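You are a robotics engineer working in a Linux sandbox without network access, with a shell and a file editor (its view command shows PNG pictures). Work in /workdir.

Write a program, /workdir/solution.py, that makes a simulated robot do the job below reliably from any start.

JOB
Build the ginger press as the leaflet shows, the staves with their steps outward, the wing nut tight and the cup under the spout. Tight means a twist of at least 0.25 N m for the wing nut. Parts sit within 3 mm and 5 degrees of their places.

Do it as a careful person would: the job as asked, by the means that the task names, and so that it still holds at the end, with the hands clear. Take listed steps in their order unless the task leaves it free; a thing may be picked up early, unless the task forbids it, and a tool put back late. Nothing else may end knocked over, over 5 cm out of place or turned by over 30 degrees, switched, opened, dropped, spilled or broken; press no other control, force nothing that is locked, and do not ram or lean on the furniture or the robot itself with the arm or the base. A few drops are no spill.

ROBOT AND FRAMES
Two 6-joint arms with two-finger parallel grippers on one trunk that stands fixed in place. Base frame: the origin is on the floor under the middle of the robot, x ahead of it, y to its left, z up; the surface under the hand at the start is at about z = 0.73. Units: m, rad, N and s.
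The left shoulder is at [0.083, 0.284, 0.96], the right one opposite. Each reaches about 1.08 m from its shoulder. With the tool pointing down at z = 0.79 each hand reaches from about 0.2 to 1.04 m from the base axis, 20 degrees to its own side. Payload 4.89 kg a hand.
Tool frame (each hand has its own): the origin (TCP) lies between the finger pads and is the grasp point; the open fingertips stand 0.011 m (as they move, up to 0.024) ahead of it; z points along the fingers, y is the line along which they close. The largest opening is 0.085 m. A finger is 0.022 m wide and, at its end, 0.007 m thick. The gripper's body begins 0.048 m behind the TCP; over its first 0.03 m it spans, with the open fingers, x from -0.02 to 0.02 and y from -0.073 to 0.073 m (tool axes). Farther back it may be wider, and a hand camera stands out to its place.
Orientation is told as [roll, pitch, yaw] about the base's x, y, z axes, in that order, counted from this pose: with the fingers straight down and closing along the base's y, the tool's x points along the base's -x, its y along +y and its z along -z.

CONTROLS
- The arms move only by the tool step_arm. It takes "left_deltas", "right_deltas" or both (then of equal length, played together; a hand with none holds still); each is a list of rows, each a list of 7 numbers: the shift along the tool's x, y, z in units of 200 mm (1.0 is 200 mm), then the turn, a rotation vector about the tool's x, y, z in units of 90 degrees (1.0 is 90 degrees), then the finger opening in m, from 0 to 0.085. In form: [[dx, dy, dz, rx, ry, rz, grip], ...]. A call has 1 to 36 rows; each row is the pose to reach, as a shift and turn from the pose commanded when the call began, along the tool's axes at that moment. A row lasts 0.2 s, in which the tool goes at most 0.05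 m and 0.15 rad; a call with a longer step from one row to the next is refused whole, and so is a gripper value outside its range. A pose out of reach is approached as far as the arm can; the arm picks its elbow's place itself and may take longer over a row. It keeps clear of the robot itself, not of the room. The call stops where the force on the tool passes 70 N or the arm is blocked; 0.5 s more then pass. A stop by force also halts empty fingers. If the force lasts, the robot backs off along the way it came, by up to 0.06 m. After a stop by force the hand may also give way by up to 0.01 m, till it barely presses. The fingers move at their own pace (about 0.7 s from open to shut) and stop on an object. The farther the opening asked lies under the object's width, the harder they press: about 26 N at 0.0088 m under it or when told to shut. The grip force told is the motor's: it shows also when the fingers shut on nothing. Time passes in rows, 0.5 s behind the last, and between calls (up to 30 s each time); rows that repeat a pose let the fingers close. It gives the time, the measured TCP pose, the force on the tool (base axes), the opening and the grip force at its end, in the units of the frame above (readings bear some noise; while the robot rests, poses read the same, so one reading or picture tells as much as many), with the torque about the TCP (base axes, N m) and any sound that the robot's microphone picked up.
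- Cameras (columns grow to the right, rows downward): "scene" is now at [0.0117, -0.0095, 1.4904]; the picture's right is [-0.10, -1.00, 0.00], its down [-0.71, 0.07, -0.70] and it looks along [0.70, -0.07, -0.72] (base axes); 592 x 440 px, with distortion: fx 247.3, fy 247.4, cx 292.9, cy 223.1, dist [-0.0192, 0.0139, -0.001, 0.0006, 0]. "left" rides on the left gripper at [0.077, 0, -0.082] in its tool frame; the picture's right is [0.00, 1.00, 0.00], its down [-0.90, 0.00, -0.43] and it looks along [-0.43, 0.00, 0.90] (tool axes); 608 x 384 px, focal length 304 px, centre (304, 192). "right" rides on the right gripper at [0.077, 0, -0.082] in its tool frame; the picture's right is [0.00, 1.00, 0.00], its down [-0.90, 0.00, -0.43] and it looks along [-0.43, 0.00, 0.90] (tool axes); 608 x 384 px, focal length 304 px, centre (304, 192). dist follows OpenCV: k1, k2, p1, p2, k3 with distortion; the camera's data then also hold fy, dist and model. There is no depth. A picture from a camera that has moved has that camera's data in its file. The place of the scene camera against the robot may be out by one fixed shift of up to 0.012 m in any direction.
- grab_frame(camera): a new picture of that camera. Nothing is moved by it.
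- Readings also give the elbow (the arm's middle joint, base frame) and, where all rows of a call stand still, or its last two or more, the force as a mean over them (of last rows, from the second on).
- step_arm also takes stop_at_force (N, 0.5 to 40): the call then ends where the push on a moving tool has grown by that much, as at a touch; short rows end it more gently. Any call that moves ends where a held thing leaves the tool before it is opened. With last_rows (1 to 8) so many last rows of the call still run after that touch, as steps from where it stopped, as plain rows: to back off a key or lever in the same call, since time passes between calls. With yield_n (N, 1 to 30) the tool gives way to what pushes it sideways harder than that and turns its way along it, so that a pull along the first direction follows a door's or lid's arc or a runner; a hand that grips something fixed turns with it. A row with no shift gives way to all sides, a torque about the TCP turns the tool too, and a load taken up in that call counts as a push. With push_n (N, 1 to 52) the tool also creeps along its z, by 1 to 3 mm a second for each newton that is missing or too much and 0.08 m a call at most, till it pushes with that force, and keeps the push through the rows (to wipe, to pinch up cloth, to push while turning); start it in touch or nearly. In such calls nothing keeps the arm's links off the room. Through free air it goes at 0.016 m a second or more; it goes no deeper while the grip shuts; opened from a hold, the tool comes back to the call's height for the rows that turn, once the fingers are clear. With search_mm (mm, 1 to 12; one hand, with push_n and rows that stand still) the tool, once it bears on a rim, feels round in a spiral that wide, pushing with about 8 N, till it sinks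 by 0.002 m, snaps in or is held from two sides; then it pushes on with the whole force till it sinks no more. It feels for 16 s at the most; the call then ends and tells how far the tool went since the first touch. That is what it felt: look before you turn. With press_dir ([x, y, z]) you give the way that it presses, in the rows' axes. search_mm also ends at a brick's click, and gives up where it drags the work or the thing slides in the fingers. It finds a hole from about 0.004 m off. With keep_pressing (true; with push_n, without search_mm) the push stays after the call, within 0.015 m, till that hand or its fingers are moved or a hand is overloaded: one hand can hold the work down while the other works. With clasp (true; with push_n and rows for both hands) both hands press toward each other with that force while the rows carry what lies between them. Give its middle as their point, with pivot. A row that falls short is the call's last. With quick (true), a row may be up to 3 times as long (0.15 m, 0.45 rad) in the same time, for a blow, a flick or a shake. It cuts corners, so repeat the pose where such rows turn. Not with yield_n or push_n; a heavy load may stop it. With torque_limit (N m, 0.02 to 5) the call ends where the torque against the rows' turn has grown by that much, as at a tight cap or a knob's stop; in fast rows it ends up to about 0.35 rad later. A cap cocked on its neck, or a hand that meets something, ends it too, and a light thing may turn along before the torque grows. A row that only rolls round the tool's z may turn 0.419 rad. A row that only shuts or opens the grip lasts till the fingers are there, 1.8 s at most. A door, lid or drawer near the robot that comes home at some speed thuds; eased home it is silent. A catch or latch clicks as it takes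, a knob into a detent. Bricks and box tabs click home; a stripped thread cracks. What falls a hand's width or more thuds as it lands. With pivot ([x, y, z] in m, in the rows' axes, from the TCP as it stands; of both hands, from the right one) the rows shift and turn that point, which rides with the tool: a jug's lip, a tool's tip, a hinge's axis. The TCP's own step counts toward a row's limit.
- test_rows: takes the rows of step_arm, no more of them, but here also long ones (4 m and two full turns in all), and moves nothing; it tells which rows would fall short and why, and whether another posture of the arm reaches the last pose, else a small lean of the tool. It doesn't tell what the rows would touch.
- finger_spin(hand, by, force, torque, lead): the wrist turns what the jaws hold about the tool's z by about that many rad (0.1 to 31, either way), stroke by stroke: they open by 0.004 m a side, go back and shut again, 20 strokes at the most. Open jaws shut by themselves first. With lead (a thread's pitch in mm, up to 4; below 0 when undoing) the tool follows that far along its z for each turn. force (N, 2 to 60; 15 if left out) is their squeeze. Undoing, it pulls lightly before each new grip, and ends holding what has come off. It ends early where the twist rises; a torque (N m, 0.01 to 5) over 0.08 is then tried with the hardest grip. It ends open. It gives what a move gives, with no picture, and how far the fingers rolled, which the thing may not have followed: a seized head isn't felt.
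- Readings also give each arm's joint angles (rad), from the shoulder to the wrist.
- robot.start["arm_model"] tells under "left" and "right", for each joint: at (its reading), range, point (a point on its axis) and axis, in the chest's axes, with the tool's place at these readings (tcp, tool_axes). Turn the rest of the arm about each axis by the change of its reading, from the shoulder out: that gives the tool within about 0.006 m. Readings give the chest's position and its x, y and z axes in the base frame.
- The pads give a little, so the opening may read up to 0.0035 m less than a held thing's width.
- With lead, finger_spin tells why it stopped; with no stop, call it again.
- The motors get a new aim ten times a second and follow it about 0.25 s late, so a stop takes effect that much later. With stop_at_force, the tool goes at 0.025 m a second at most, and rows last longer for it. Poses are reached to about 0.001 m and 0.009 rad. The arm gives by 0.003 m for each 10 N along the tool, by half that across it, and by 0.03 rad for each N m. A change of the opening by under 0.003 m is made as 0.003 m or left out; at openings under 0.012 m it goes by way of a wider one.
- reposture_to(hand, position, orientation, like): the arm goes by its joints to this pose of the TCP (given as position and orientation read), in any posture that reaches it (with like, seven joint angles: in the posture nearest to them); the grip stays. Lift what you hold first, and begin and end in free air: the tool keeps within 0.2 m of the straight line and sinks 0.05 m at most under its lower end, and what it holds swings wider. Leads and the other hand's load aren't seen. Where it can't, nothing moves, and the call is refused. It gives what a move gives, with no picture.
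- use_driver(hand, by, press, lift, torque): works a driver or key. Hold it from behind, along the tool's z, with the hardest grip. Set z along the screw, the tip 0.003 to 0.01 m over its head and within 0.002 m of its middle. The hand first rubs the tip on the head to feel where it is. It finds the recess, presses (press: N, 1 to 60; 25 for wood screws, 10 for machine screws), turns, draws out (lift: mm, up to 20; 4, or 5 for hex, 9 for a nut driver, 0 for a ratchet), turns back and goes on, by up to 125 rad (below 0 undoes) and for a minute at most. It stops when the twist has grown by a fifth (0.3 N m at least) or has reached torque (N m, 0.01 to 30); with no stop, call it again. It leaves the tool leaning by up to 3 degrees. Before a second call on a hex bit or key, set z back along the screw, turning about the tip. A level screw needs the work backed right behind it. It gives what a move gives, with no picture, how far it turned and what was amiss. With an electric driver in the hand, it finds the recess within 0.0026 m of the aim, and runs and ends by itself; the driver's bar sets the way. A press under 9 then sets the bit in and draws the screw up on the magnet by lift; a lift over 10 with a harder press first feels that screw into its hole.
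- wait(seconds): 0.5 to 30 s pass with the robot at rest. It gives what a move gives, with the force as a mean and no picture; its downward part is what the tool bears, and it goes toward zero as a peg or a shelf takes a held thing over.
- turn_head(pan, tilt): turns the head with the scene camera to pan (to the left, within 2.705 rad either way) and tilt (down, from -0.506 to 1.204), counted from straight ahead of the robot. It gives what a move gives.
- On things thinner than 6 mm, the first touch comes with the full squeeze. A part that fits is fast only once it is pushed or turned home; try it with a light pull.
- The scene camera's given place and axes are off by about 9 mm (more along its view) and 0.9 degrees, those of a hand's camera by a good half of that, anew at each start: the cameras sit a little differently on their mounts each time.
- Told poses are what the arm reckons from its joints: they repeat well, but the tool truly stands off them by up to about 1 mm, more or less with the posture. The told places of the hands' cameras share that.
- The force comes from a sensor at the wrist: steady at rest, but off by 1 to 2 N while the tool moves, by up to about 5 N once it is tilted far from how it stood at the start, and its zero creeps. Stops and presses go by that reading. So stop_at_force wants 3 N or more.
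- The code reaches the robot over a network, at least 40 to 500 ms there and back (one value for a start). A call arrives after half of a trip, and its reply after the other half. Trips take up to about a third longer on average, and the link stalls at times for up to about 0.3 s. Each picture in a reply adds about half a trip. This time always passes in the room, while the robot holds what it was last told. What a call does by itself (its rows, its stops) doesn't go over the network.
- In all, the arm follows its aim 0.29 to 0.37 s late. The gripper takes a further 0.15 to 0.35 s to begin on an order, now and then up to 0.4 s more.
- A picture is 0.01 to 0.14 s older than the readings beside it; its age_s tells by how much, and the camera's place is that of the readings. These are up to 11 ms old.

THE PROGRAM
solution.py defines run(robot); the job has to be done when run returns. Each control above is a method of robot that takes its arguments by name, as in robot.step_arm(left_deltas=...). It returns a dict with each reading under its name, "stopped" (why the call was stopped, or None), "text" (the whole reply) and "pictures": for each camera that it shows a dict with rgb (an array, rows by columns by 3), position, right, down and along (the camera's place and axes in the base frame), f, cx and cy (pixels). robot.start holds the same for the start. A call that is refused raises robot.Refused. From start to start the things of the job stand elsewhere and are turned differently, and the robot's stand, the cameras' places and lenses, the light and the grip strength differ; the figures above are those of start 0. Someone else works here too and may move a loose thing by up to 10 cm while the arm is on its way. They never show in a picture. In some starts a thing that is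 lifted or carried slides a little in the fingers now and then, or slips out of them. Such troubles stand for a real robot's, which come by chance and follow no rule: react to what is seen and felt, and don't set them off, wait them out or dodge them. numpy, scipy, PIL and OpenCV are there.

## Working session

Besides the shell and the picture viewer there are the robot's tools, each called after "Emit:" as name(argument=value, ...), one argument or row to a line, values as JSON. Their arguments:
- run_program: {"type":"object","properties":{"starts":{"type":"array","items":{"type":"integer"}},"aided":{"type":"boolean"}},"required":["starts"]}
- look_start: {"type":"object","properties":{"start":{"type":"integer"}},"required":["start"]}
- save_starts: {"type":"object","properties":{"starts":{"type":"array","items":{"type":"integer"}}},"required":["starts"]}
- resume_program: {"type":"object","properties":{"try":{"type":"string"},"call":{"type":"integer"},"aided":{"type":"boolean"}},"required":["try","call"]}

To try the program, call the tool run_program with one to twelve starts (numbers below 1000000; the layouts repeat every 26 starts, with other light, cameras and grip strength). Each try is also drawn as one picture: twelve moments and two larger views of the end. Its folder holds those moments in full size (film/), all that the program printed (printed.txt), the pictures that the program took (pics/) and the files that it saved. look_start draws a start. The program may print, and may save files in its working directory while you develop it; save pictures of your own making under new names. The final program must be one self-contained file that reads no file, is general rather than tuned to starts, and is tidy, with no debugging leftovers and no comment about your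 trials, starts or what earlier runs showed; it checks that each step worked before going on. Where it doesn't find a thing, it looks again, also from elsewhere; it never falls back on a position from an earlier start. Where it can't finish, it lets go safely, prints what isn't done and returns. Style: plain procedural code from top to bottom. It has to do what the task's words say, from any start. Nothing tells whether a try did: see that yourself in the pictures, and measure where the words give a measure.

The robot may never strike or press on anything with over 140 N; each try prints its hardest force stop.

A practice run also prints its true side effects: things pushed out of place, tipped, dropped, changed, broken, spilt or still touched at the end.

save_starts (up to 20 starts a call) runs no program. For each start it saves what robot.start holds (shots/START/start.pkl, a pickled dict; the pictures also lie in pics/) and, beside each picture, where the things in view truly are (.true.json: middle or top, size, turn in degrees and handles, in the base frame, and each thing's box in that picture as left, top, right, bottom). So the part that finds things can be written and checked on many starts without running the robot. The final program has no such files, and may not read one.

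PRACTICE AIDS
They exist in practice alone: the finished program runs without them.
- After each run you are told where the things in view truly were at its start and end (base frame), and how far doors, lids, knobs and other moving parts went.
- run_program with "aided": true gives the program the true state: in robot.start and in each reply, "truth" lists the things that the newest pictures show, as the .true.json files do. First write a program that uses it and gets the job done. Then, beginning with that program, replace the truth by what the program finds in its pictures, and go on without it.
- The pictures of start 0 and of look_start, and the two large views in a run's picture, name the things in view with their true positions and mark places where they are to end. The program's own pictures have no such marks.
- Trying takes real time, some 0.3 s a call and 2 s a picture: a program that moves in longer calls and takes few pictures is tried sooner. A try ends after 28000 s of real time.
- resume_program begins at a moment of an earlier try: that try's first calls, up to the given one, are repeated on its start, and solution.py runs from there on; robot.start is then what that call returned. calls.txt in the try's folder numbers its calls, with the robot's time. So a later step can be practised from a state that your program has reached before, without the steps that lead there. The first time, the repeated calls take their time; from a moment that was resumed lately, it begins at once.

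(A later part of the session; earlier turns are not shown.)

```bash
cd /workdir && cat src/p5_press.py src/p6_see.py
```

```text
# ---------------------------------------------------------------- finding the press, calibrating the cameras

def take_view(job, hand):
    picture = job["robot"].grab_frame(camera=hand)["pictures"][hand]
    rgb = picture["rgb"].astype(np.float32)
    told = shifted(camera_of(picture), job["offset"][hand])
    return dict(hand=hand, told=told, camera=told @ job["mount"][hand], rgb=rgb,
                told_f=picture["f"], f=picture["f"] * job["zoom"][hand],
                centre=np.array([picture["cx"], picture["cy"]]) - 0.5,
                light=(rgb / max(np.percentile(rgb, 70), 1)) ** 2.2,
                hands=[hand_at(job["tool"][side], job["width"][side]) for side in HANDS])


def viewpoint(job, hand, target, heading, slant, roll, reach, suits=lambda pose: True):
    """The free tool pose nearest to the wished-for look at target that has it in plain sight; None if there is none."""
    changes = np.mgrid[-7:9, -2:4, -4:5, 0:4].reshape(4, -1).T
    changes = changes[np.argsort(np.abs(changes) @ (1.0, 0.8, 0.7, 0.75), kind="stable")]
    things = room(job)
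    blockers = [item for item in things if gap(item["model"]["solids"], carry(inverse(item["pose"]), [target]))[0] > 0.008]
    for turn, more_slant, more_roll, more_reach in changes * (22.5 * DEG, 10 * DEG, 35 * DEG, 0.03):
        if not -0.01 < slant + more_slant < 76 * DEG:
            continue
        pose = looking(target, heading + turn, slant + more_slant, roll + more_roll, reach + more_reach)
        eye = carry(pose, CAMERA_AT)
        if (reachable(hand, pose, 0.012) and -pose[2, 2] > 0.35 and first_hit(blockers, eye, (target - eye)[None])[0] > 1
                and headroom(job, hand, pose, things, 0.02) >= 0.02 and arm_is_clear(hand, pose, things, 0.02)
                and suits(pose)):
            return pose
    return None


def scene_from_above(picture, z, xs, ys):
    """The scene picture as a map of the level z, with the table's grey made white."""
    lens = np.array([[picture["f"], 0, picture["cx"] - 0.5], [0, picture.get("fy", picture["f"]), picture["cy"] - 0.5],
                     [0, 0, 1]])
    grid = np.stack(np.meshgrid(xs, ys, [z], indexing="ij"), -1).reshape(-1, 3)
    pixels = cv2.projectPoints(carry(inverse(camera_of(picture)), grid), np.zeros(3), np.zeros(3), lens,
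                               np.array(picture.get("dist", np.zeros(5)), float))[0]
    top = sample(picture["rgb"].astype(np.float32), pixels.reshape(len(xs), len(ys), 2))
    return top / np.median(top.reshape(-1, 3), 0)


def spot_press(picture, table_z):
    """The press's rough pose from the scene picture, by the red tray round the grey disc; None if it doesn't show."""
    xs, ys = np.arange(0.5, 1.15, 0.002), np.arange(-0.5, 0.5, 0.002)

    def redness(z):
        top = scene_from_above(picture, z, xs, ys)
        return np.clip((top[..., 0] - top[..., 1:].max(2)) / (top.max(2) + 0.1) * 2 - 0.3, 0, 1)

    radius = np.hypot(*np.mgrid[-35:36, -35:36]) * 0.002
    tray, disc = (radius > 0.053) & (radius < 0.065), radius < 0.048
    score = cv2.filter2D(redness(table_z + TABLE_BELOW_DISC), -1, tray / tray.sum() - disc / disc.sum())
    row, column = np.unravel_index(score.argmax(), score.shape)
    if score.max() < 0.3:
        return None
    base, tail = redness(table_z + 0.006), np.mgrid[-0.066:0.067:0.006, -0.131:-0.07:0.006, 0:1].reshape(3, -1).T
    poses = [flat(xs[row], ys[column], table_z + TABLE_BELOW_DISC, yaw) for yaw in np.arange(-180, 180, 3) * DEG]
    return max(poses, key=lambda pose: sample(base, ((carry(pose, tail)[:, :2] - (xs[0], ys[0])) / 0.002)[:, ::-1]).mean())


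def slot_pose(number):
    return flat(0, 0, 0, 36 * DEG * number) @ flat(SLOT_CIRCLE, 0, 0)


def disc_edges():
    """Points on the rims of the disc and its slots, each with a tangent that has the bright disc on its left."""
    rows = []
    for number in range(10):
        slot = slot_pose(number)
        for share in (-0.55, -0.18, 0.18, 0.55):
            for side in (1, -1):
                rows.append([*carry(slot, (side * 0.006, share * 0.00875, 0)), *(-side * slot[:3, 1])])
                rows.append([*carry(slot, (share * 0.006, side * 0.00875, 0)), *(side * slot[:3, 0])])
    for angle in np.arange(80) * 4.5 * DEG:
        rows.append([DISC_RADIUS * np.cos(angle), DISC_RADIUS * np.sin(angle), 0, -np.sin(angle), np.cos(angle), 0])
    return np.array(rows)


DISC_EDGES = disc_edges()


def locate_disc(view, press):
    """The picture's best match for the slotted disc near where press puts it, as the pixels of DISC_EDGES."""
    bright, best = cv2.GaussianBlur(np.sqrt(view["rgb"][..., 1]), (0, 0), 1.2), (-np.inf, None)
    for yaw in np.arange(-12, 13, 4) * DEG:
        pose = press @ flat(0, 0, 0, yaw)
        points = carry(pose, DISC_EDGES[:, :3])
        pixels, normals = project(view, points), picture_normals(view, points, DISC_EDGES[:, 3:] @ pose[:3, :3].T)
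        middle = np.round(pixels.mean(0))
        for scale in (0.9, 0.95, 1.0, 1.05, 1.1):
            kernel, spots = np.zeros((241, 241), np.float32), (pixels - middle) * scale
            for side in (1, -1):
                cells = np.clip(np.round(spots + 120 - side * 1.7 * normals).astype(int), 0, 240)
                np.add.at(kernel, (cells[:, 1], cells[:, 0]), side)
            _, score, _, spot = cv2.minMaxLoc(cv2.filter2D(bright, -1, kernel))
            best = max(best, (score, spots + spot), key=lambda entry: entry[0])
    return best[1]


def match_disc(view, press, reach, blockers):
    """Pairs the disc's edge points with edges in the picture: the points, their targets, normals and weights."""
    points = carry(press, DISC_EDGES[:, :3])
    pixels, normals = project(view, points), picture_normals(view, points, DISC_EDGES[:, 3:] @ press[:3, :3].T)
    offsets, weights = find_edges(view["light"][..., 1], pixels, normals, reach, falling=True)
    return DISC_EDGES[:, :3], pixels + offsets[:, None] * normals, normals, weights * in_sight(view, points, blockers)


def remounted(view, mount, zoom):
    return dict(view, camera=view["told"] @ mount, f=view["told_f"] * zoom)


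def fit_mount(views, press):
    """Fits the press's pose and one camera's mounting and zoom to its pictures; gives each one's share of edges found."""
    def unpack(x):
        return press @ flat(*x[:4]), [remounted(view, frame(x[4:7], x[7:10]), 1 + x[10]) for view in views]

    def rough_misfit(x):
        pose, turned = unpack(x)
        return np.concatenate([(project(view, carry(pose, DISC_EDGES[:, :3])) - view["disc"]).ravel() for view in turned])

    def misfit(x):
        pose, turned = unpack(x)
        return np.concatenate([dot(project(view, carry(pose, points)) - targets, normals)
                               for view, (points, targets, normals, _) in zip(turned, matches)])

    spread, x = [0.05, 0.05, 0.01, 0.2, 0.004, 0.004, 0.008, 0.01, 0.01, 0.01, 0.004], np.zeros(11)
    for scale in (10, 3, 1.5):
        x = solve(rough_misfit, 0.02, spread, x, scale)
    for reach in (4, 3, 2, 2):
        pose, turned = unpack(x)
        matches = [match_disc(view, pose, reach, [thing(SPINDLE, pose)]) for view in turned]
        weights = np.concatenate([match[3] for match in matches])
        x = solve(misfit, weights, spread, x, reach / 5)
    found = (weights * (np.abs(misfit(x)) < 0.8)).reshape(len(views), -1).mean(1)
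    return unpack(x)[0], frame(x[4:7], x[7:10]), 1 + x[10], found


def set_press(job, pose):
    job["press"], job["table z"] = pose, pose[2, 3] - TABLE_BELOW_DISC
    job["fixtures"].update(press=thing(PRESS, pose), spindle=thing(SPINDLE, pose),
                           table=thing(TABLE, flat(pose[0, 3], pose[1, 3], job["table z"])))


def find_press(job):
    """Spots the press with the scene camera; if it doesn't show, parks the hands and turns the head."""
    robot = job["robot"]
    press = spot_press(robot.start["pictures"]["scene"], job["table z"])
    for pan in (0.0, 0.3, -0.3):
        if press is None:
            for hand in HANDS:
                go(job, hand, parked(hand))
            note(job, robot.turn_head(pan=pan, tilt=0.75))
            press = spot_press(robot.grab_frame(camera="scene")["pictures"]["scene"], job["table z"])
    if press is None:
        raise Setback("the press's base wasn't found")
    set_press(job, press)


def calibrate(job, hand, first):
    """Looks at the disc from several sides, to learn where the press stands and how this hand's camera is mounted.

    The first hand sets the press's pose; the second one's readings are shifted to agree with it.
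    """
    views, press, side = [], job["press"], HANDS[hand]
    for turn, slant, roll, aside in ((0, 25, 0, 0), (-60, 45, -20, 0.14), (0, 25, 90, 0), (60, 50, 20, -0.14), (0, 10, -80, 0),
                                     (0, 45, 0, 0), (30, 25, 45, 0), (-30, 25, -45, 0)):
        heading = bearing(hand, press[:3, 3]) + turn * DEG * side
        target = carry(flat(*press[:3, 3], heading), (0, aside * side, 0))
        pose = viewpoint(job, hand, target, heading, slant * DEG, roll * DEG * side, 0.24)
        if pose is None:
            continue
        go(job, hand, pose)
        view = take_view(job, hand)
        views.append(dict(view, disc=locate_disc(view, press)))
        press, job["mount"][hand], job["zoom"][hand], found = fit_mount(views, job["press"])
        if (found > 0.5).sum() >= 5:
            if first:
                set_press(job, press)
            else:
                job["offset"][hand] = job["press"][:3, 3] - press[:3, 3]
                job["aim"][hand] = shifted(job["aim"][hand], job["offset"][hand])
                note(job, job["reply"])
            return
    raise Setback("the %s camera didn't make the slotted disc out" % hand)


# ---------------------------------------------------------------- finding the parts

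LYING = (0.015, 0.015, 0.0003, 0.003, 0.003, 0.3)
MAP_STEP = 0.002


def uncovered(view, things):
    """A mask of the pixels that show neither the hands nor any of the things."""
    height, width = view["rgb"].shape[:2]
    rays = rays_through(view, np.mgrid[1.5:height:4, 1.5:width:4].reshape(2, -1).T[:, ::-1])
    eye = view["camera"][:3, 3]
    free = np.isinf(first_hit(view["hands"], eye, rays, 0.003)) & np.isinf(first_hit(things, eye, rays, 0.004))
    return cv2.resize(np.float32(free).reshape(height // 4, width // 4), (width, height))


def table_map(job, view, z, things):
    """The picture as a map of the level z round the press: the grid, its log brightness and where that is to be seen."""
    xs, ys = job["press"][0, 3] + np.arange(-0.36, 0.42, MAP_STEP), np.arange(-0.8, 0.8, MAP_STEP)
    grid = np.stack(np.meshgrid(xs, ys, [z], indexing="ij"), -1)[:, :, 0]
    pixels = np.clip(project(view, grid.reshape(-1, 3)), -10, 2000).reshape(len(xs), len(ys), 2)
    free = uncovered(view, things)
    free[[0, -1]], free[:, [0, -1]] = 0, 0
    return grid, sample(np.log(view["rgb"].mean(2) + 10), pixels), np.float32(sample(free, pixels) > 0.9)


def standing(job, *without):
    """The things that may hide a part."""
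    return room(job, job["fixtures"]["table"], *without)


def find_leaflet(job, views):
    """Places the leaflet by its white lower edge; None if that doesn't show."""
    maps = [table_map(job, view, job["table z"], [job["fixtures"]["press"], job["fixtures"]["spindle"]]) for view in views]
    grid, steps, seen = maps[0][0], 0, 0
    for _, brightness, free in maps:
        free = free * np.roll(free, 3, 0) * np.roll(free, -3, 0)
        steps, seen = steps + np.clip(np.roll(brightness, -2, 0) - np.roll(brightness, 3, 0), 0, 0.25) * free, seen + free
    edge = np.float32((steps - 0.1 * seen) / (seen + 0.5))
    edge[grid[..., 0] < job["press"][0, 3] + 0.09] = 0
    best = (0.0, None)
    for yaw in np.arange(-30, 30.1, 1.0) * DEG:
        kernel = np.zeros((141, 281), np.float32)
        along = np.arange(-130, 131)
        rows, columns = np.round([70 - along * np.sin(yaw), 140 + along * np.cos(yaw)]).astype(int)
        kernel[rows, columns] = np.where(np.abs(along) * MAP_STEP < 0.21, 1, -1)
        _, score, _, (column, row) = cv2.minMaxLoc(cv2.filter2D(edge, -1, kernel, borderType=cv2.BORDER_CONSTANT))
        best = max(best, (score, flat(*grid[row, column], yaw)), key=lambda entry: entry[0])
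    return best[1] if best[0] > 6 else None


def patch_guesses(job, view, model, colour, ways, turns, things):
    """Poses for the patches of the colour that are about the model's size: for each way to lie, the turns that suit best."""
    mask = colour_mask(view, colour)
    patches = cv2.morphologyEx(np.uint8(mask * uncovered(view, things) > 0.5), cv2.MORPH_CLOSE, np.ones((3, 3)))
    _, _, stats, centres = cv2.connectedComponentsWithStats(patches)
    guesses = []
    for area, centre in zip(stats[1:, 4], centres[1:]):
        spot = on_level(view, centre, job["table z"] + model["middle"][2])[0]
        size = model["radius"] * view["f"] / ((spot - view["camera"][:3, 3]) @ view["camera"][:3, 2])
        if not (0.15 * size ** 2 < area < 5 * size ** 2 and np.all(np.abs(spot[:2] - (job["press"][0, 3], 0)) < (0.4, 0.8))):
            continue
        sight = window(view, thing(model, frame(spot - model["middle"])), things, mask)
        for number, way in enumerate(ways):
            spot = on_level(view, centre, job["table z"] + carry(way, model["middle"])[2])[0]
            options = [thing(model, flat(spot[0], spot[1], job["table z"], yaw) @ way)
                       for yaw in np.arange(0, 360 / (turns if number == 0 else 1), 15) * DEG]
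            scores = np.array([overlap(view, item, *sight)[0] for item in options])
            guesses += [options[k] for k in np.argsort(-scores)[:2] if scores[k] > 0.3]
    return guesses


def ring_guesses(job, view, name, things):
    """Poses for a hoop where the picture shows a circle of its size, turned so that its ears lie on edges."""
    model = KINDS[name]["model"]
    grid, brightness, free = table_map(job, view, job["table z"] + model["high"][2], things)
    slope = cv2.Sobel(brightness, cv2.CV_32F, 0, 1) + 1j * cv2.Sobel(brightness, cv2.CV_32F, 1, 0)
    lines = slope ** 2 / (np.abs(slope) ** 2 + 0.2) * free
    offsets = np.mgrid[-30:31, -30:31] * MAP_STEP
    band = np.abs(np.hypot(*offsets) - model["high"][1] + 0.0023) < 0.004
    kernel = np.exp(2j * np.arctan2(offsets[1], offsets[0])) * band / band.sum()
    score = sum(cv2.filter2D(np.float32(pick(lines)), -1, np.float32(pick(kernel))) for pick in (np.real, np.imag))
    ears = model["edges"][(np.abs(model["edges"][:, 0]) > model["high"][1] + 0.003) & (model["edges"][:, 8] > 0)]
    guesses = []
    for _ in range(3):
        _, peak, _, (column, row) = cv2.minMaxLoc(score)
        if peak < 0.2:
            break
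        score[max(row - 10, 0):row + 11, max(column - 10, 0):column + 11] = 0
        poses = [flat(*grid[row, column, :2], job["table z"], yaw) for yaw in np.arange(0, 180, 3) * DEG]
        strengths = []
        for pose in poses:
            cells = (carry(pose, ears[:, :3])[:, :2] - grid[0, 0, :2]) / MAP_STEP
            found = sample(np.float32(np.dstack([lines.real, lines.imag])), cells[:, ::-1]) @ (1, 1j)
            strengths.append(np.real(found / (ears[:, 9:12] @ pose[:2, :3].T @ (1, 1j)) ** 2).mean())
        guesses.append(thing(model, poses[np.argmax(strengths)]))
    return guesses


def hoop_evidence(views, item, blockers, dark, share):
    """The share of a hoop's edges that were found, if its top is as dark or as bright as this hoop's should be."""
    angles = np.arange(40) * 9 * DEG
    top = np.c_[np.cos(angles), np.sin(angles), 0 * angles] * (item["model"]["high"][1] - 0.0023) + 0.014 * UP
    top, shades = carry(item["pose"], top), []
    for view in views:
        seen = top[in_sight(view, top, blockers)]
        if len(seen):
            shades.extend(sample(view["light"][..., 1], project(view, seen)))
    return share if len(shades) > 12 and (np.median(shades) < 0.16) == dark else 0.0


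def judge(views, name, item, blockers, spread=LYING, **options):
    """Fits a part to the pictures from a guess. Gives its pose and how sure that is, from 0 to 1."""
    colour = KINDS[name]["colour"]
    item, share = fit_pose(views, item, blockers, spread, colour, **options)
    if colour is None:
        return item["pose"], hoop_evidence(views, item, blockers, name == "wide hoop", share)
    return item["pose"], float(np.sqrt(share * evidence(views, item, blockers, colour)))


def search(job, views, name, *without):
    """All poses at which the pictures show an unknown part of this kind, the surest first."""
    sort, things, found = KINDS[name], standing(job, *without), []
    for view in views:
        if sort["colour"] is None:
            guesses = ring_guesses(job, view, name, things)
        else:
            guesses = patch_guesses(job, view, sort["model"], sort["colour"], sort["rests"], sort["turns"], things)
        for item in guesses:
            showing = [other for other in views if in_sight(other, middle_of(item)[None], things)[0] or other is view]
            item = fit_pose([view], item, things, LYING, sort["colour"], reaches=(7, 4))[0]
            pose, sureness = judge(showing, name, item, things)
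            if sureness > 0.5 and distance(thing(sort["model"], pose), things, 0.0) > -0.003:
                found.append((sureness, pose))
    kept = []
    for _, pose in sorted(found, key=lambda entry: -entry[0]):
        item = thing(sort["model"], pose)
        if distance(item, kept, 0.0) > -0.001 and all(norm(middle_of(item) - middle_of(other)) > 0.008 for other in kept):
            kept.append(item)
    return [item["pose"] for item in kept]


def find_rack(job, views, holes):
    """The pose of the rack that has staves in these holes, their steps along its x; None if it doesn't show."""
    model = body(*RACK["solids"], *[solid for hole in holes for solid in stave(pose=RACK_HOLES[hole], step=0.003)])
    things = [item for item in standing(job) if item["model"] is not RACK and "hole" not in item]
    found = []
    for view in views:
        for item in patch_guesses(job, view, model, RACK_COLOUR, rests(model, (0, 0)), 2, things)[:2]:
            item = fit_pose([view], item, things, LYING, RACK_COLOUR, reaches=(24, 12, 6))[0]
            showing = [other for other in views if in_sight(other, middle_of(item)[None], things)[0] or other is view]
            found.append((evidence(showing, item, things, RACK_COLOUR), item, showing))
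    if not found:
        return None
    _, item, showing = max(found, key=lambda entry: entry[0])
    item = fit_pose(showing, item, things, LYING, RACK_COLOUR)[0]
    if evidence(showing, item, things, RACK_COLOUR) < 0.7:
        return None
    fits = [fit_pose(showing, thing(model, item["pose"] @ flat(0, 0, 0, yaw)), things, LYING, reaches=(2.5, 1.5))
            for yaw in (0, np.pi)]
    return max(fits, key=lambda fit: fit[1])[0]["pose"]


def bare_table(job, views):
    """Spots in front of and beside the press that have nothing round them but bare table and known things."""
    seen, strange = 0, 0
    for view in views:
        grid, brightness, free = table_map(job, view, job["table z"], standing(job))
        seen, strange = seen + free, strange + free * (np.abs(brightness - np.median(brightness[free > 0])) > 0.7)
    clutter = cv2.morphologyEx(np.uint8(strange > 0.7 * seen), cv2.MORPH_OPEN, np.ones((9, 9)))
    bare = cv2.distanceTransform(1 - clutter, cv2.DIST_L2, 3) * MAP_STEP > 0.06
    bare &= (np.abs(grid[..., 0] - job["press"][0, 3] + 0.05) < 0.145) & (np.abs(grid[..., 1]) < 0.36)
    return grid[4::10, ::10][bare[4::10, ::10]]


def survey(job, hand, twist=0.0):
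    """Pictures of this hand's half of the table; twist turns the viewpoints, to see it from elsewhere."""
    (x, y), side, views = job["press"][:2, 3], HANDS[hand], []
    for spot, heading, slant, roll, reach in (((x + 0.15, y), -65, 30, -45, 0.42), ((x + 0.1, 0.36 * side), 0, 15, 0, 0.4),
                                              ((x - 0.12, 0.36 * side), 0, 5, 0, 0.4), ((x - 0.15, 0.06 * side), -20, 10, 0, 0.36)):
        pose = viewpoint(job, hand, np.array([*spot, job["table z"]]), heading * DEG * side + twist,
                         slant * DEG + abs(twist) / 3, roll * DEG * side, reach)
        if pose is not None:
            go(job, hand, pose)
            views.append(take_view(job, hand))
    return views


def lost_parts(job):
    return [item for item in job["parts"] if item["state"] == "lost"]


def take_stock(job, views):
    """Checks the loose parts against new pictures, and looks in them for the lost ones."""
    racked = [item for item in job["parts"] if "hole" in item]
    rack = find_rack(job, views, [item["hole"] for item in racked]) if any("hole" in item for item in lost_parts(job)) else None
    if rack is not None:
        job["fixtures"]["rack"] = thing(RACK, rack)
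        for item in racked:
            item.update(pose=rack @ RACK_HOLES[item["hole"]], state="loose")
    for item in job["parts"]:
        if item["state"] == "loose" and "hole" not in item:
            things = standing(job, item)
            showing = [view for view in views if in_sight(view, carry(item["pose"], item["model"]["points"]), things).mean() > 0.8]
            if showing and judge(showing, item["name"], item, things)[1] < 0.35:
                item["state"] = "lost"
    for name in KINDS:
        missing = [item for item in lost_parts(job) if item["name"] == name and "hole" not in item]
        for item, pose in zip(missing, search(job, views, name) if missing else ()):
            item.update(pose=pose, state="loose")


def look_for_lost(job):
    """Looks for the lost parts: first round where they were last, then over the whole table and from other sides."""
    for item in lost_parts(job):
        for turn in (0, 50 * DEG) if item["pose"] is not None else ():
            if item["state"] == "lost":
                spot = np.array([*middle_of(item)[:2], job["table z"] + 0.02])
                hand = "left" if spot[1] > 0 else "right"
                pose = viewpoint(job, hand, spot, bearing(hand, spot) - turn * HANDS[hand], 15 * DEG + turn / 3, 0.0, 0.33)
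                if pose is not None:
                    go(job, hand, pose)
                    take_stock(job, [take_view(job, hand)])
    for twist in (0, 40 * DEG, -40 * DEG):
        for hand in HANDS:
            if lost_parts(job):
                take_stock(job, survey(job, hand, twist))
    if lost_parts(job):
        raise Unfinished("not found: " + ", ".join(sorted({item["name"] for item in lost_parts(job)})))


def get_bearings(job):
    """Finds the press, calibrates both hand cameras on it and finds the leaflet, the rack and all parts."""
    find_press(job)
    ahead = flat(job["press"][0, 3], 0, job["table z"])
    job["fixtures"].update(unexplored=thing(body(box(-0.4, 0.4, -0.8, 0.8, 0, 0.09, step=1)), ahead),
                           leaflet=thing(body(box(0.18, 0.4, -0.8, 0.8, 0, 0.3, step=1)), ahead))
    views = []
    for hand in HANDS:
        calibrate(job, hand, first=not views)
        views += survey(job, hand)
    del job["fixtures"]["unexplored"]
    leaflet = find_leaflet(job, views)
    if leaflet is not None:
        job["fixtures"]["leaflet"] = thing(LEAFLET, leaflet)
    take_stock(job, views)
    look_for_lost(job)
    job["bare spots"] = bare_table(job, views)
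```

```bash
cd /workdir && cat src/p7_plan.py src/p8a_handle.py src/p9_run.py
```

```text
# ---------------------------------------------------------------- planning

HOVER = 0.05
LEAST_CLEARANCE, AMPLE_CLEARANCE = 0.0012, 0.006


def variants(name, pose):
    """All poses in which the part looks as it does at this one."""
    turns = KINDS[name]["turns"]
    return np.array([pose @ flat(0, 0, 0, 2 * np.pi * k / turns) for k in range(turns)])


def seat(name, pose, way, entry=0.0, drops=(0.0015,), on_press=True):
    """A place for a part.

    way: offsets from it that lead there, the first in free air. entry: the height over it at which the part
    enters a narrow opening. drops: heights over it from which the part may be let go.
    """
    return dict(name=name, poses=variants(name, pose), way=[np.array(offset, float) for offset in way], entry=entry,
                drops=drops, on_press=on_press)


def press_seats(press):
    """The parts' places, in the leaflet's order."""
    def stacked(name, z):
        return seat(name, press @ flat(0, 0, z, 90 * DEG), [UP * (SPINDLE_TOP - z + 0.008)], SPINDLE_TOP - z, (0.0015, 0.006))

    seats = [stacked("puck", 0.0), stacked("puck", 0.02)]
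    seats += [seat("stave", press @ slot_pose(number) @ flat(0, 0, -SLOT_DEPTH), [UP * 0.088], SLOT_DEPTH, (0.0015, 0.006, 0.0085, 0.0105))
              for number in (9, 0, 8, 1, 2, 7, 3, 6, 4, 5)]
    seats += [seat("wide hoop", press @ flat(0, 0, 0, 90 * DEG), [UP * 0.122, UP * 0.074], 0.044, (0.002, 0.005)),
              seat("narrow hoop", press @ flat(0, 0, 0.044, 90 * DEG), [UP * 0.078, UP * 0.03], 0.02)]
    seats += [stacked("plate", 0.04), stacked("block", 0.068), stacked("washer", 0.0843)]
    nut = seat("wing nut", press @ flat(0, 0, NUT_START), [UP * 0.012], SPINDLE_TOP - NUT_START, (-0.001,))
    seats += [dict(nut, poses=np.array([press @ flat(0, 0, NUT_START, yaw) for yaw in np.arange(0, 360, 15) * DEG]))]
    out = -0.05 * press[:3, 1]
    return seats + [seat("cup", press @ frame(CUP_REST), [out + UP * 0.05, out + UP * 0.007, UP * 0.007])]


@lru_cache(maxsize=None)
def holds(name):
    """All ways to hold a part: the tool's poses in the part's frame, the widths between the pads and the costs."""
    rows = []
    for point, axis, width, cost in KINDS[name]["grips"]:
        for sign in (1,) if KINDS[name]["turns"] == ROUND else (1, -1):
            closing, ahead = sign * np.array(axis, float), np.array([0, 1.0, 0]) if axis[2] else -UP
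            square = frame(point)
            square[:3, :3] = np.c_[np.cross(closing, ahead), closing, ahead]
            for angle in np.arange(0, 360, 15) * DEG:
                for aside in (0, 0.006, -0.006):
                    grasp = square @ frame(turn=(0, angle, 0)) @ frame((aside, 0, 0.004 - fingertip(width)))
                    behind_fingers = carry(inverse(grasp), KINDS[name]["model"]["middle"])[0] < -0.045
                    rows.append((grasp, width, cost + 100 * abs(aside) + 1.0 * behind_fingers))
    return [np.array(column) for column in zip(*rows)]


def awkwardness(job, hand, tools, widths, way):
    """The cost of each tool pose for this hand; infinite where it, or the way to it, is out of the question."""
    arms = [posture(hand, tools + frame(offset) - np.eye(4)) for offset in (np.zeros(3), way)]
    spare, roll = np.minimum(*(arm["spare"] for arm in arms)), np.maximum(*(np.abs(arm["roll"]) for arm in arms))
    rise = tools[..., 2, :]
    lean = np.arccos(np.clip(-rise[..., 2], -1, 1))
    lowest = rise[..., 3] + fingertip(widths) * rise[..., 2] - 0.011 * np.abs(rise[..., 0]) - widths / 2 * np.abs(rise[..., 1])
    possible = ((spare > 0.007) & (spare < 0.5) & (roll < ROLL_LIMIT - 0.15) & (lean < 62 * DEG)
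                & (np.abs(rise[..., 1]) < 0.2) & (lowest > job["table z"] + LEAST_CLEARANCE))
    return np.where(possible, (lean / (40 * DEG)) ** 2 + 25 * np.maximum(0.035 - spare, 0) + 0.1 * roll, np.inf)


def sweep(tool, opening, offsets, things, least, limit=AMPLE_CLEARANCE):
    """How near the hand comes to the things along these offsets from a pose; it stops looking once under least."""
    for first, last in zip(offsets, offsets[1:] + offsets[-1:]):
        for offset in np.linspace(first, last, int(norm(last - first) / 0.015) + 1, endpoint=False):
            limit = distance(hand_at(shifted(tool, offset), opening), things, limit)
            if limit < least:
                return limit
    return limit


def tightness(clearance):
    return 0.003 / clearance - 0.003 / AMPLE_CLEARANCE if clearance >= LEAST_CLEARANCE else np.inf


def openings(width):
    """Openings that let a part of this width in or out, each with its cost."""
    return [(float(np.clip(width + more, 0.0125, FULL_OPENING)), cost) for more, cost in ((0.018, 0), (0.011, 0.15), (0.006, 0.4))]


def check_take(job, hand, item, tool, width):
    """The cost for the nearness of other things when the part is taken at this tool pose, and the opening to come with."""
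    things, way, best = room(job, item), [np.zeros(3), UP * HOVER], (np.inf, None)
    closed = sweep(tool, width, way[:1], things, LEAST_CLEARANCE)
    if closed < LEAST_CLEARANCE or sweep(tool, width + 0.004, way[:1], [item], 0.001, 0.001) < 0.001:
        return best
    for opening, cost in openings(width)[:2] if arm_is_clear(hand, tool, things) else ():
        if cost + tightness(closed) < best[0] and sweep(tool, opening, way, [item], 0.002, 0.002) >= 0.002:
            best = min(best, (cost + tightness(sweep(tool, opening, way, things, LEAST_CLEARANCE, closed)), opening),
                       key=lambda entry: entry[0])
    return best


def check_put(job, hand, item, place, goal, tool, width):
    """The cost for the nearness of other things when the part is put at goal; the height and the opening to let go with."""
    things, best = room(job, item), (np.inf, None)
    for drop in place["drops"]:
        way = [UP * drop] + place["way"][::-1]
        closed = sweep(tool, width, way[:1], things, LEAST_CLEARANCE)
        for opening, cost in openings(width):
            cost += 40 * drop
            if cost + tightness(closed) < best[0]:
                cost += tightness(sweep(tool, opening, way, things, LEAST_CLEARANCE, closed))
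                if cost < best[0] and sweep(tool, opening, way, [thing(item["model"], goal)], 0.001, 0.001) >= 0.001:
                    best = (cost, (drop, opening))
    return best if best[1] and arm_is_clear(hand, tool, things) else (np.inf, None)


def cheapest(costs, tables, check, patience=2500):
    """The cheapest column with one row from each table. An entry's cost grows by what check tells, once it is looked at.

    Gives the total, the column and each table's row with check's details; None if nothing is possible.
    """
    details, totals = {}, costs + sum(table.min(0) for table in tables)
    for _ in range(patience):
        column = int(totals.argmin())
        if np.isinf(totals[column]):
            break
        entries = [(number, int(table[:, column].argmin()), column) for number, table in enumerate(tables)]
        unchecked = [entry for entry in entries if entry not in details]
        if not unchecked:
            return totals[column], column, [(entry[1], details[entry]) for entry in entries]
        number, row, _ = unchecked[0]
        more, details[number, row, column] = check(number, row, column)
        tables[number][row, column] += more
        totals[column] = costs[column] + sum(table[:, column].min() for table in tables)
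    return None


def plan(job, item, places, hand=None):
    """The best way for one hand to bring the part to one of the places; None if there is none.

    With a hand given, it is the way for the part as that hand holds it now.
    """
    if hand is None:
        grasps, widths, costs = holds(item["name"])
        hands = list(HANDS)
    else:
        grasps, widths, costs = inverse(item["in hand"])[None], np.array([item["width"]]), np.zeros(1)
        hands = [hand]
    goals = [(place, pose) for place in places for pose in place["poses"]]
    starts = variants(item["name"], item["pose"])
    tools = [np.array([pose for _, pose in goals])[:, None] @ grasps] + ([starts[:, None] @ grasps] if hand is None else [])
    tables = [np.hstack([awkwardness(job, side, poses, widths, way) for side in hands])
              for poses, way in zip(tools, (places[0]["way"][0], UP * HOVER))]
    tables[0] += np.array([[place.get("cost", 0.0)] for place, _ in goals])

    def check(table, row, column):
        side, hold = hands[column // len(grasps)], column % len(grasps)
        if table == 0:
            return check_put(job, side, item, *goals[row], tools[0][row, hold], widths[hold])
        return check_take(job, side, item, tools[1][row, hold], widths[hold])

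    found = cheapest(np.tile(costs, len(hands)), tables, check)
    if found is None:
        return None
    cost, column, ((row, (drop, release)), *taking) = found
    hold = column % len(grasps)
    step = dict(cost=cost, hand=hands[column // len(grasps)], place=goals[row][0], goal=goals[row][1], drop=drop, release=release)
    for row, opening in taking:
        step.update(start=starts[row], grasp=grasps[hold], width=widths[hold], opening=opening)
    return step


def handy_spots(job, item):
    """A few spots near both hands where the table is bare and there is room round the part, the handiest first."""
    spots = job["bare spots"]
    points = np.vstack([carry(other["pose"], other["model"]["points"][::5]) for other in standing(job)])
    free = np.array([np.hypot(*(points - spot)[:, :2].T).min() for spot in spots]) - item["model"]["radius"]
    far = np.max([np.linalg.norm(spots - shoulder(hand), axis=1) for hand in HANDS], axis=0)
    costs = 5 * np.maximum(far - 0.85, 0) + 25 * np.maximum(0.05 - free, 0)
    chosen = []
    for k in np.argsort(costs):
        if free[k] > 0.015 and len(chosen) < 6 and all(norm(spots[k] - spot) > 0.07 for spot, _ in chosen):
            chosen.append((spots[k], costs[k]))
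    return chosen


def table_seats(job, item, rest):
    """Places on the table for the part to lie in this way."""
    turns = KINDS[item["name"]]["turns"] if rest[2, 2] > 0.99 else 1
    return [dict(seat(item["name"], flat(*spot, yaw) @ rest, [UP * 0.04], on_press=False), cost=cost)
            for spot, cost in handy_spots(job, item) for yaw in np.arange(0, 360 / turns, 30) * DEG]


def set_down(job, item, hand=None):
    """A plan that puts the part on the table, as nearly upright as can be; None if there is none."""
    for rest in sorted(KINDS[item["name"]]["rests"], key=tilt_of):
        places = table_seats(job, item, rest)
        step = plan(job, item, places, hand) if places else None
        if step is not None:
            return step
    return None


# ---------------------------------------------------------------- taking and putting

SQUEEZE = {"puck": 0.007, "cup": 0.005}
IN_HAND = (0.003, 0.0007, 0.003, 0.02, 0.1, 0.02)
FEELERS = [np.zeros(3)] + [radius * np.array([np.cos(angle), np.sin(angle), 0])
                           for radius, count in ((0.0012, 4), (0.0024, 6)) for angle in np.arange(count) * 2 * np.pi / count]


def settle(job, hand, goal, point):
    """Moves to goal and trims the aim until this point of the tool truly stands where it should."""
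    aim = goal
    for _ in range(3):
        stopped = move(job, hand, aim, stride=0.012, swing=0.06)
        if stopped:
            raise Setback(stopped)
        miss = carry(goal, point) - carry(job["tool"][hand], point)
        if np.abs(miss[:2]).max() < 0.0006:
            break
        aim = shifted(aim, 0.8 * miss)
    return aim


def take(job, item, step):
    """Picks the part up, after a last look at it from just above."""
    hand, own_turn = step["hand"], inverse(item["pose"]) @ step["start"]
    job["grip"][hand] = step["opening"]
    go(job, hand, shifted(step["start"] @ step["grasp"], UP * HOVER))
    pose, sureness = judge([take_view(job, hand)], item["name"], item, standing(job, item))
    moved = difference(pose, item["pose"])
    say("  seen", item["name"], round(sureness, 2), (moved[:3] * 1000).round(1), (moved[3:] / DEG).round(1))
    if sureness < 0.4:
        item.update(state="lost", misses=item.get("misses", 0) + 1)
        if item["misses"] > 1:
            item.pop("hole", None)
        raise Setback("the %s isn't where it was" % item["name"])
    item["pose"] = pose
    if norm(moved[:3]) > 0.004:
        raise Setback("the %s has shifted" % item["name"])
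    tool = pose @ own_turn @ step["grasp"]
    aim = settle(job, hand, shifted(tool, UP * 0.025), np.zeros(3))
    stopped = move(job, hand, shifted(aim, -UP * 0.025), stride=0.004, stop_at_force=7)
    if stopped and job["tool"][hand][2, 3] > tool[2, 3] + 0.002:
        raise Setback("the fingers met something over the %s" % item["name"])
    width = set_grip(job, hand, step["width"] - SQUEEZE.get(item["name"], 0.012))
    say("  grip", round(step["width"] * 1000, 1), round(width * 1000, 1), job["reply"][hand + "_gripper_force"], job["reply"][hand + "_ft_force"], (difference(job["tool"][hand], tool)[:3] * 1000).round(1))
    if not -0.0045 < width - step["width"] < 0.0025:
        set_grip(job, hand, step["opening"])
        raise Setback("the fingers didn't close on the %s as they should" % item["name"])
    item.pop("hole", None)
    item.update({"state": "held", "in hand": inverse(step["grasp"]), "width": step["width"], "pose": pose @ own_turn})
    job["load"][hand] = item
    stopped = move(job, hand, shifted(job["aim"][hand], UP * HOVER), stride=0.01)
    if stopped:
        raise Setback(stopped)


def post_observer(job, hand, target, tools):
    """Brings the other hand's camera to where it sees the target from another side than this hand's does at tools[0]."""
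    other, opening = OTHER[hand], job["width"][hand] + 0.02
    own_view = unit(carry(tools[0], CAMERA_AT) - target)
    job["grip"][other] = FULL_OPENING

    def suits(pose):
        eye = carry(pose, CAMERA_AT)
        return (norm(target - eye) < 0.34 and unit(target - eye) @ pose[:3, :3] @ CAMERA_ALONG > 0.96
                and abs(unit(eye - target) @ own_view) < 0.8 and unit(eye - target)[2] < 0.8
                and np.isinf(first_hit([hand_at(tools[0], job["width"][hand])], eye, (target - eye)[None], 0.004)[0])
                and all(arms_are_apart(other, pose, FULL_OPENING, tool, min(opening, FULL_OPENING)) for tool in tools))

    if suits(job["aim"][other]) and job["width"][other] > 0.08:
        return
    pose = viewpoint(job, other, target, bearing(other, target) - 22 * DEG * HANDS[other], 55 * DEG, 0.0, 0.23, suits)
    if pose is None or find_route(job, other, pose) is None:
        say("  no observer")
        pose = parked(other)
    go(job, other, pose, may_clear=False)


def anchored(job, view, things):
    """The view with its camera shifted a little, so that the disc and the spindle show where they stand."""
    press, shift = job["press"], np.zeros(3)
    covers = [item for item in things if "name" in item]
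    open_rims = np.ones(len(DISC_EDGES), bool)
    for item in covers:
        open_rims &= gap(item["model"]["solids"], carry(inverse(item["pose"]) @ press, DISC_EDGES[:, :3])) > 0.002
    for reach in (3, 2):
        moved = dict(view, camera=shifted(view["camera"], shift))
        *disc, weights = match_disc(moved, press, reach, covers + [job["fixtures"]["spindle"]])
        points, targets, normals, weights = (np.concatenate(pair) for pair in zip(
            (*disc, weights * open_rims), match_edges(moved, job["fixtures"]["spindle"], reach, covers)))
        shift = solve(lambda x: dot(project(view, carry(press, points) - x) - targets, normals), weights, [0.0007] * 3, shift, 0.5)
    say("    anchor", view["hand"], (shift * 1000).round(1), round(weights.sum()))
    return dict(view, camera=shifted(view["camera"], shift))


def views_of(job, item, hands, on_press):
    """New pictures from those of the hands that have the part in view."""
    views = []
    for hand in hands:
        tool = job["tool"][hand]
        if unit(middle_of(item) - carry(tool, CAMERA_AT)) @ tool[:3, :3] @ CAMERA_ALONG > 0.75:
            view = take_view(job, hand)
            views.append(anchored(job, view, standing(job, item) + [item]) if on_press else view)
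    return views


def measure_load(job, hand, on_press):
    """Finds out from pictures how the part lies in the hand."""
    item, tool = job["load"][hand], job["tool"][hand]
    item["pose"] = tool @ item["in hand"]
    views = views_of(job, item, HANDS if on_press else [hand], on_press)
    pads = tool @ frame((0, 0, fingertip(item["width"]) - 0.007))
    pose, sureness = judge(views, item["name"], item, standing(job), IN_HAND, axes=pads)
    change = difference(inverse(pads) @ pose @ inverse(item["pose"]) @ pads, np.eye(4))
    say("  in hand", len(views), round(sureness, 2), (change[:3] * 1000).round(1), (change[3:] / DEG).round(1), "foot", (difference(pose, item["pose"])[:3] * 1000).round(1))
    if sureness < 0.35:
        raise Setback("the %s wasn't made out in the hand" % item["name"])
    item.update({"pose": pose, "in hand": inverse(tool) @ pose})


def line_up(job, step, offset):
    """Holds the part at this offset from its goal, going by pictures of it."""
    hand, item = step["hand"], job["load"][step["hand"]]
    for _ in range(4):
        measure_load(job, hand, step["place"]["on_press"])
        miss = difference(shifted(step["goal"], offset), item["pose"])
        move(job, hand, tool_for(job, step, offset), stride=0.01, swing=0.05)
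        if norm(miss[:3]) < 0.003 and norm(miss[3:]) < 2.5 * DEG:
            return
    raise Setback("the %s doesn't keep still in the hand" % item["name"])


def tool_for(job, step, offset):
    return shifted(step["goal"], offset) @ inverse(job["load"][step["hand"]]["in hand"])


def height_over_goal(job, step):
    return (job["tool"][step["hand"]] @ job["load"][step["hand"]]["in hand"])[2, 3] - step["goal"][2, 3]


def insert(job, step):
    """Lowers the part into its place; where it bears on the rim of the opening, it tries a little to each side."""
    hand, entry, drop = step["hand"], step["place"]["entry"], step["drop"]
    foot = job["load"][hand]["in hand"][:3, 3]
    if height_over_goal(job, step) > entry + 0.012:
        stopped = move(job, hand, tool_for(job, step, UP * (entry + 0.007)), stride=0.005, stop_at_force=5)
        if stopped:
            raise Setback("the %s met something on its way down" % step["place"]["name"])
    for feeler in FEELERS if entry else ():
        aim = settle(job, hand, tool_for(job, step, UP * (entry + 0.003) + feeler), foot)
        depth = entry + 0.003 - max(drop, entry - 0.006)
        stopped = move(job, hand, shifted(aim, -UP * depth), stride=0.0015, stop_at_force=4)
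        say("  entry", (feeler * 1000).round(1), "off", ((carry(job["tool"][hand], foot) - step["goal"][:3, 3]) * 1000).round(1), bool(stopped), job["reply"][hand + "_ft_force"])
        if not stopped or height_over_goal(job, step) < entry - 0.003:
            break
        move(job, hand, aim)
    else:
        if entry:
            raise Setback("the %s doesn't go into its place" % step["place"]["name"])
    rest = height_over_goal(job, step) - drop
    if rest > 0.001:
        stopped = move(job, hand, shifted(job["aim"][hand], -UP * rest), stride=0.004, stop_at_force=6)
        say("  down", round(height_over_goal(job, step) * 1000, 1), bool(stopped), job["reply"][hand + "_ft_force"])
        if stopped and height_over_goal(job, step) > max(step["place"]["drops"]) + 0.003:
            raise Setback("the %s sticks on its way down" % step["place"]["name"])


def put(job, step):
    """Puts the held part in its place, lets go and draws back."""
    hand, place, item = step["hand"], step["place"], job["load"][step["hand"]]
    way = place["way"]
    go(job, hand, tool_for(job, step, way[0]))
    if place["on_press"]:
        post_observer(job, hand, step["goal"][:3, 3] + way[0], [tool_for(job, step, offset) for offset in way + [np.zeros(3)]])
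    line_up(job, step, way[0])
    for offset in way[1:]:
        if move(job, hand, tool_for(job, step, offset), stride=0.005, stop_at_force=5):
            raise Setback("the %s met something on its way" % item["name"])
        line_up(job, step, offset)
    insert(job, step)
    back = [tool_for(job, step, offset) for offset in way[::-1]]
    set_grip(job, hand, step["release"])
    job["load"][hand] = None
    item.update(pose=step["goal"], state="loose")
    for pose in back:
        move(job, hand, pose, stride=0.012)


def is_seated(job, item, hand):
    """Whether pictures show the part in the place where it was put."""
    views = views_of(job, item, HANDS, True)
    pose, sureness = judge(views, item["name"], item, standing(job, item), (0.002, 0.002, 0.003, 0.03, 0.03, 0.05))
    miss = difference(*(each @ frame(item["model"]["middle"]) for each in (pose, item["pose"])))
    say("  seated", len(views), round(sureness, 2), (miss[:3] * 1000).round(1), (miss[3:] / DEG).round(1))
    return True


# ---------------------------------------------------------------- the job

def recover(job):
    """After a setback: sets down what a hand still holds and lifts both hands into free air."""
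    raise Unfinished("no recovery yet")


def fit(job, place):
    """Brings a part of the right kind to its place, by way of the table where one grip won't do."""
    name = place["name"]
    for _ in range(10):
        try:
            look_for_lost(job)
            loose = sorted((item for item in job["parts"] if item["name"] == name and item["state"] == "loose"),
                           key=lambda item: ("hole" in item, item["pose"][0, 3]))
            steps = [(plan(job, item, [place]), item) for item in loose[:3]]
            step, item = min(steps, key=lambda entry: entry[0]["cost"] if entry[0] else np.inf)
            if step is None or (name == "wing nut" and tilt_of(item["pose"]) > 0.3):
                step = set_down(job, item)
            if step is None:
                raise Unfinished("no way to take the " + name)
            say(name, "t=%d" % job["reply"]["clock"], "call", job["robot"].n, "press" if step["place"]["on_press"] else ("table", step["goal"][:3, 3].round(3).tolist()), describe(step))
            job["tag"] = name
            if name == "wing nut" and step["place"]["on_press"]:
                raise Unfinished("nut is next")
            take(job, item, step)
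            put(job, step)
            if step["place"]["on_press"] and is_seated(job, item, step["hand"]):
                item["state"] = "fitted"
                return
        except Setback as setback:
            say("SETBACK", setback)
            print(setback)
            if any(job["load"].values()):
                recover(job)
    raise Unfinished("the %s couldn't be put in its place" % name)


def new_job(robot):
    job = dict(robot=robot, tool={}, width={}, aim={}, fixtures={}, grip=dict.fromkeys(HANDS, FULL_OPENING),
               offset={hand: np.zeros(3) for hand in HANDS}, mount={hand: np.eye(4) for hand in HANDS},
               zoom=dict.fromkeys(HANDS, 1.0), load=dict.fromkeys(HANDS))
    job["table z"] = 0.73
    job["parts"] = [dict(part("stave", None), state="lost", hole=hole) for hole in range(len(RACK_HOLES))]
    job["parts"] += [dict(part(name, None), state="lost") for name in ["puck", *KINDS] if name != "stave"]
    note(job, robot.start)
    return job


def seats_left(job):
    return press_seats(job["press"])[sum(item["state"] == "fitted" for item in job["parts"]):]


def run(robot):
    job = new_job(robot)
    try:
        get_bearings(job)
        for place in seats_left(job):
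            fit(job, place)
    except (Setback, Unfinished) as reason:
        print("Not finished:", reason)
        say("UNFINISHED", reason)
```

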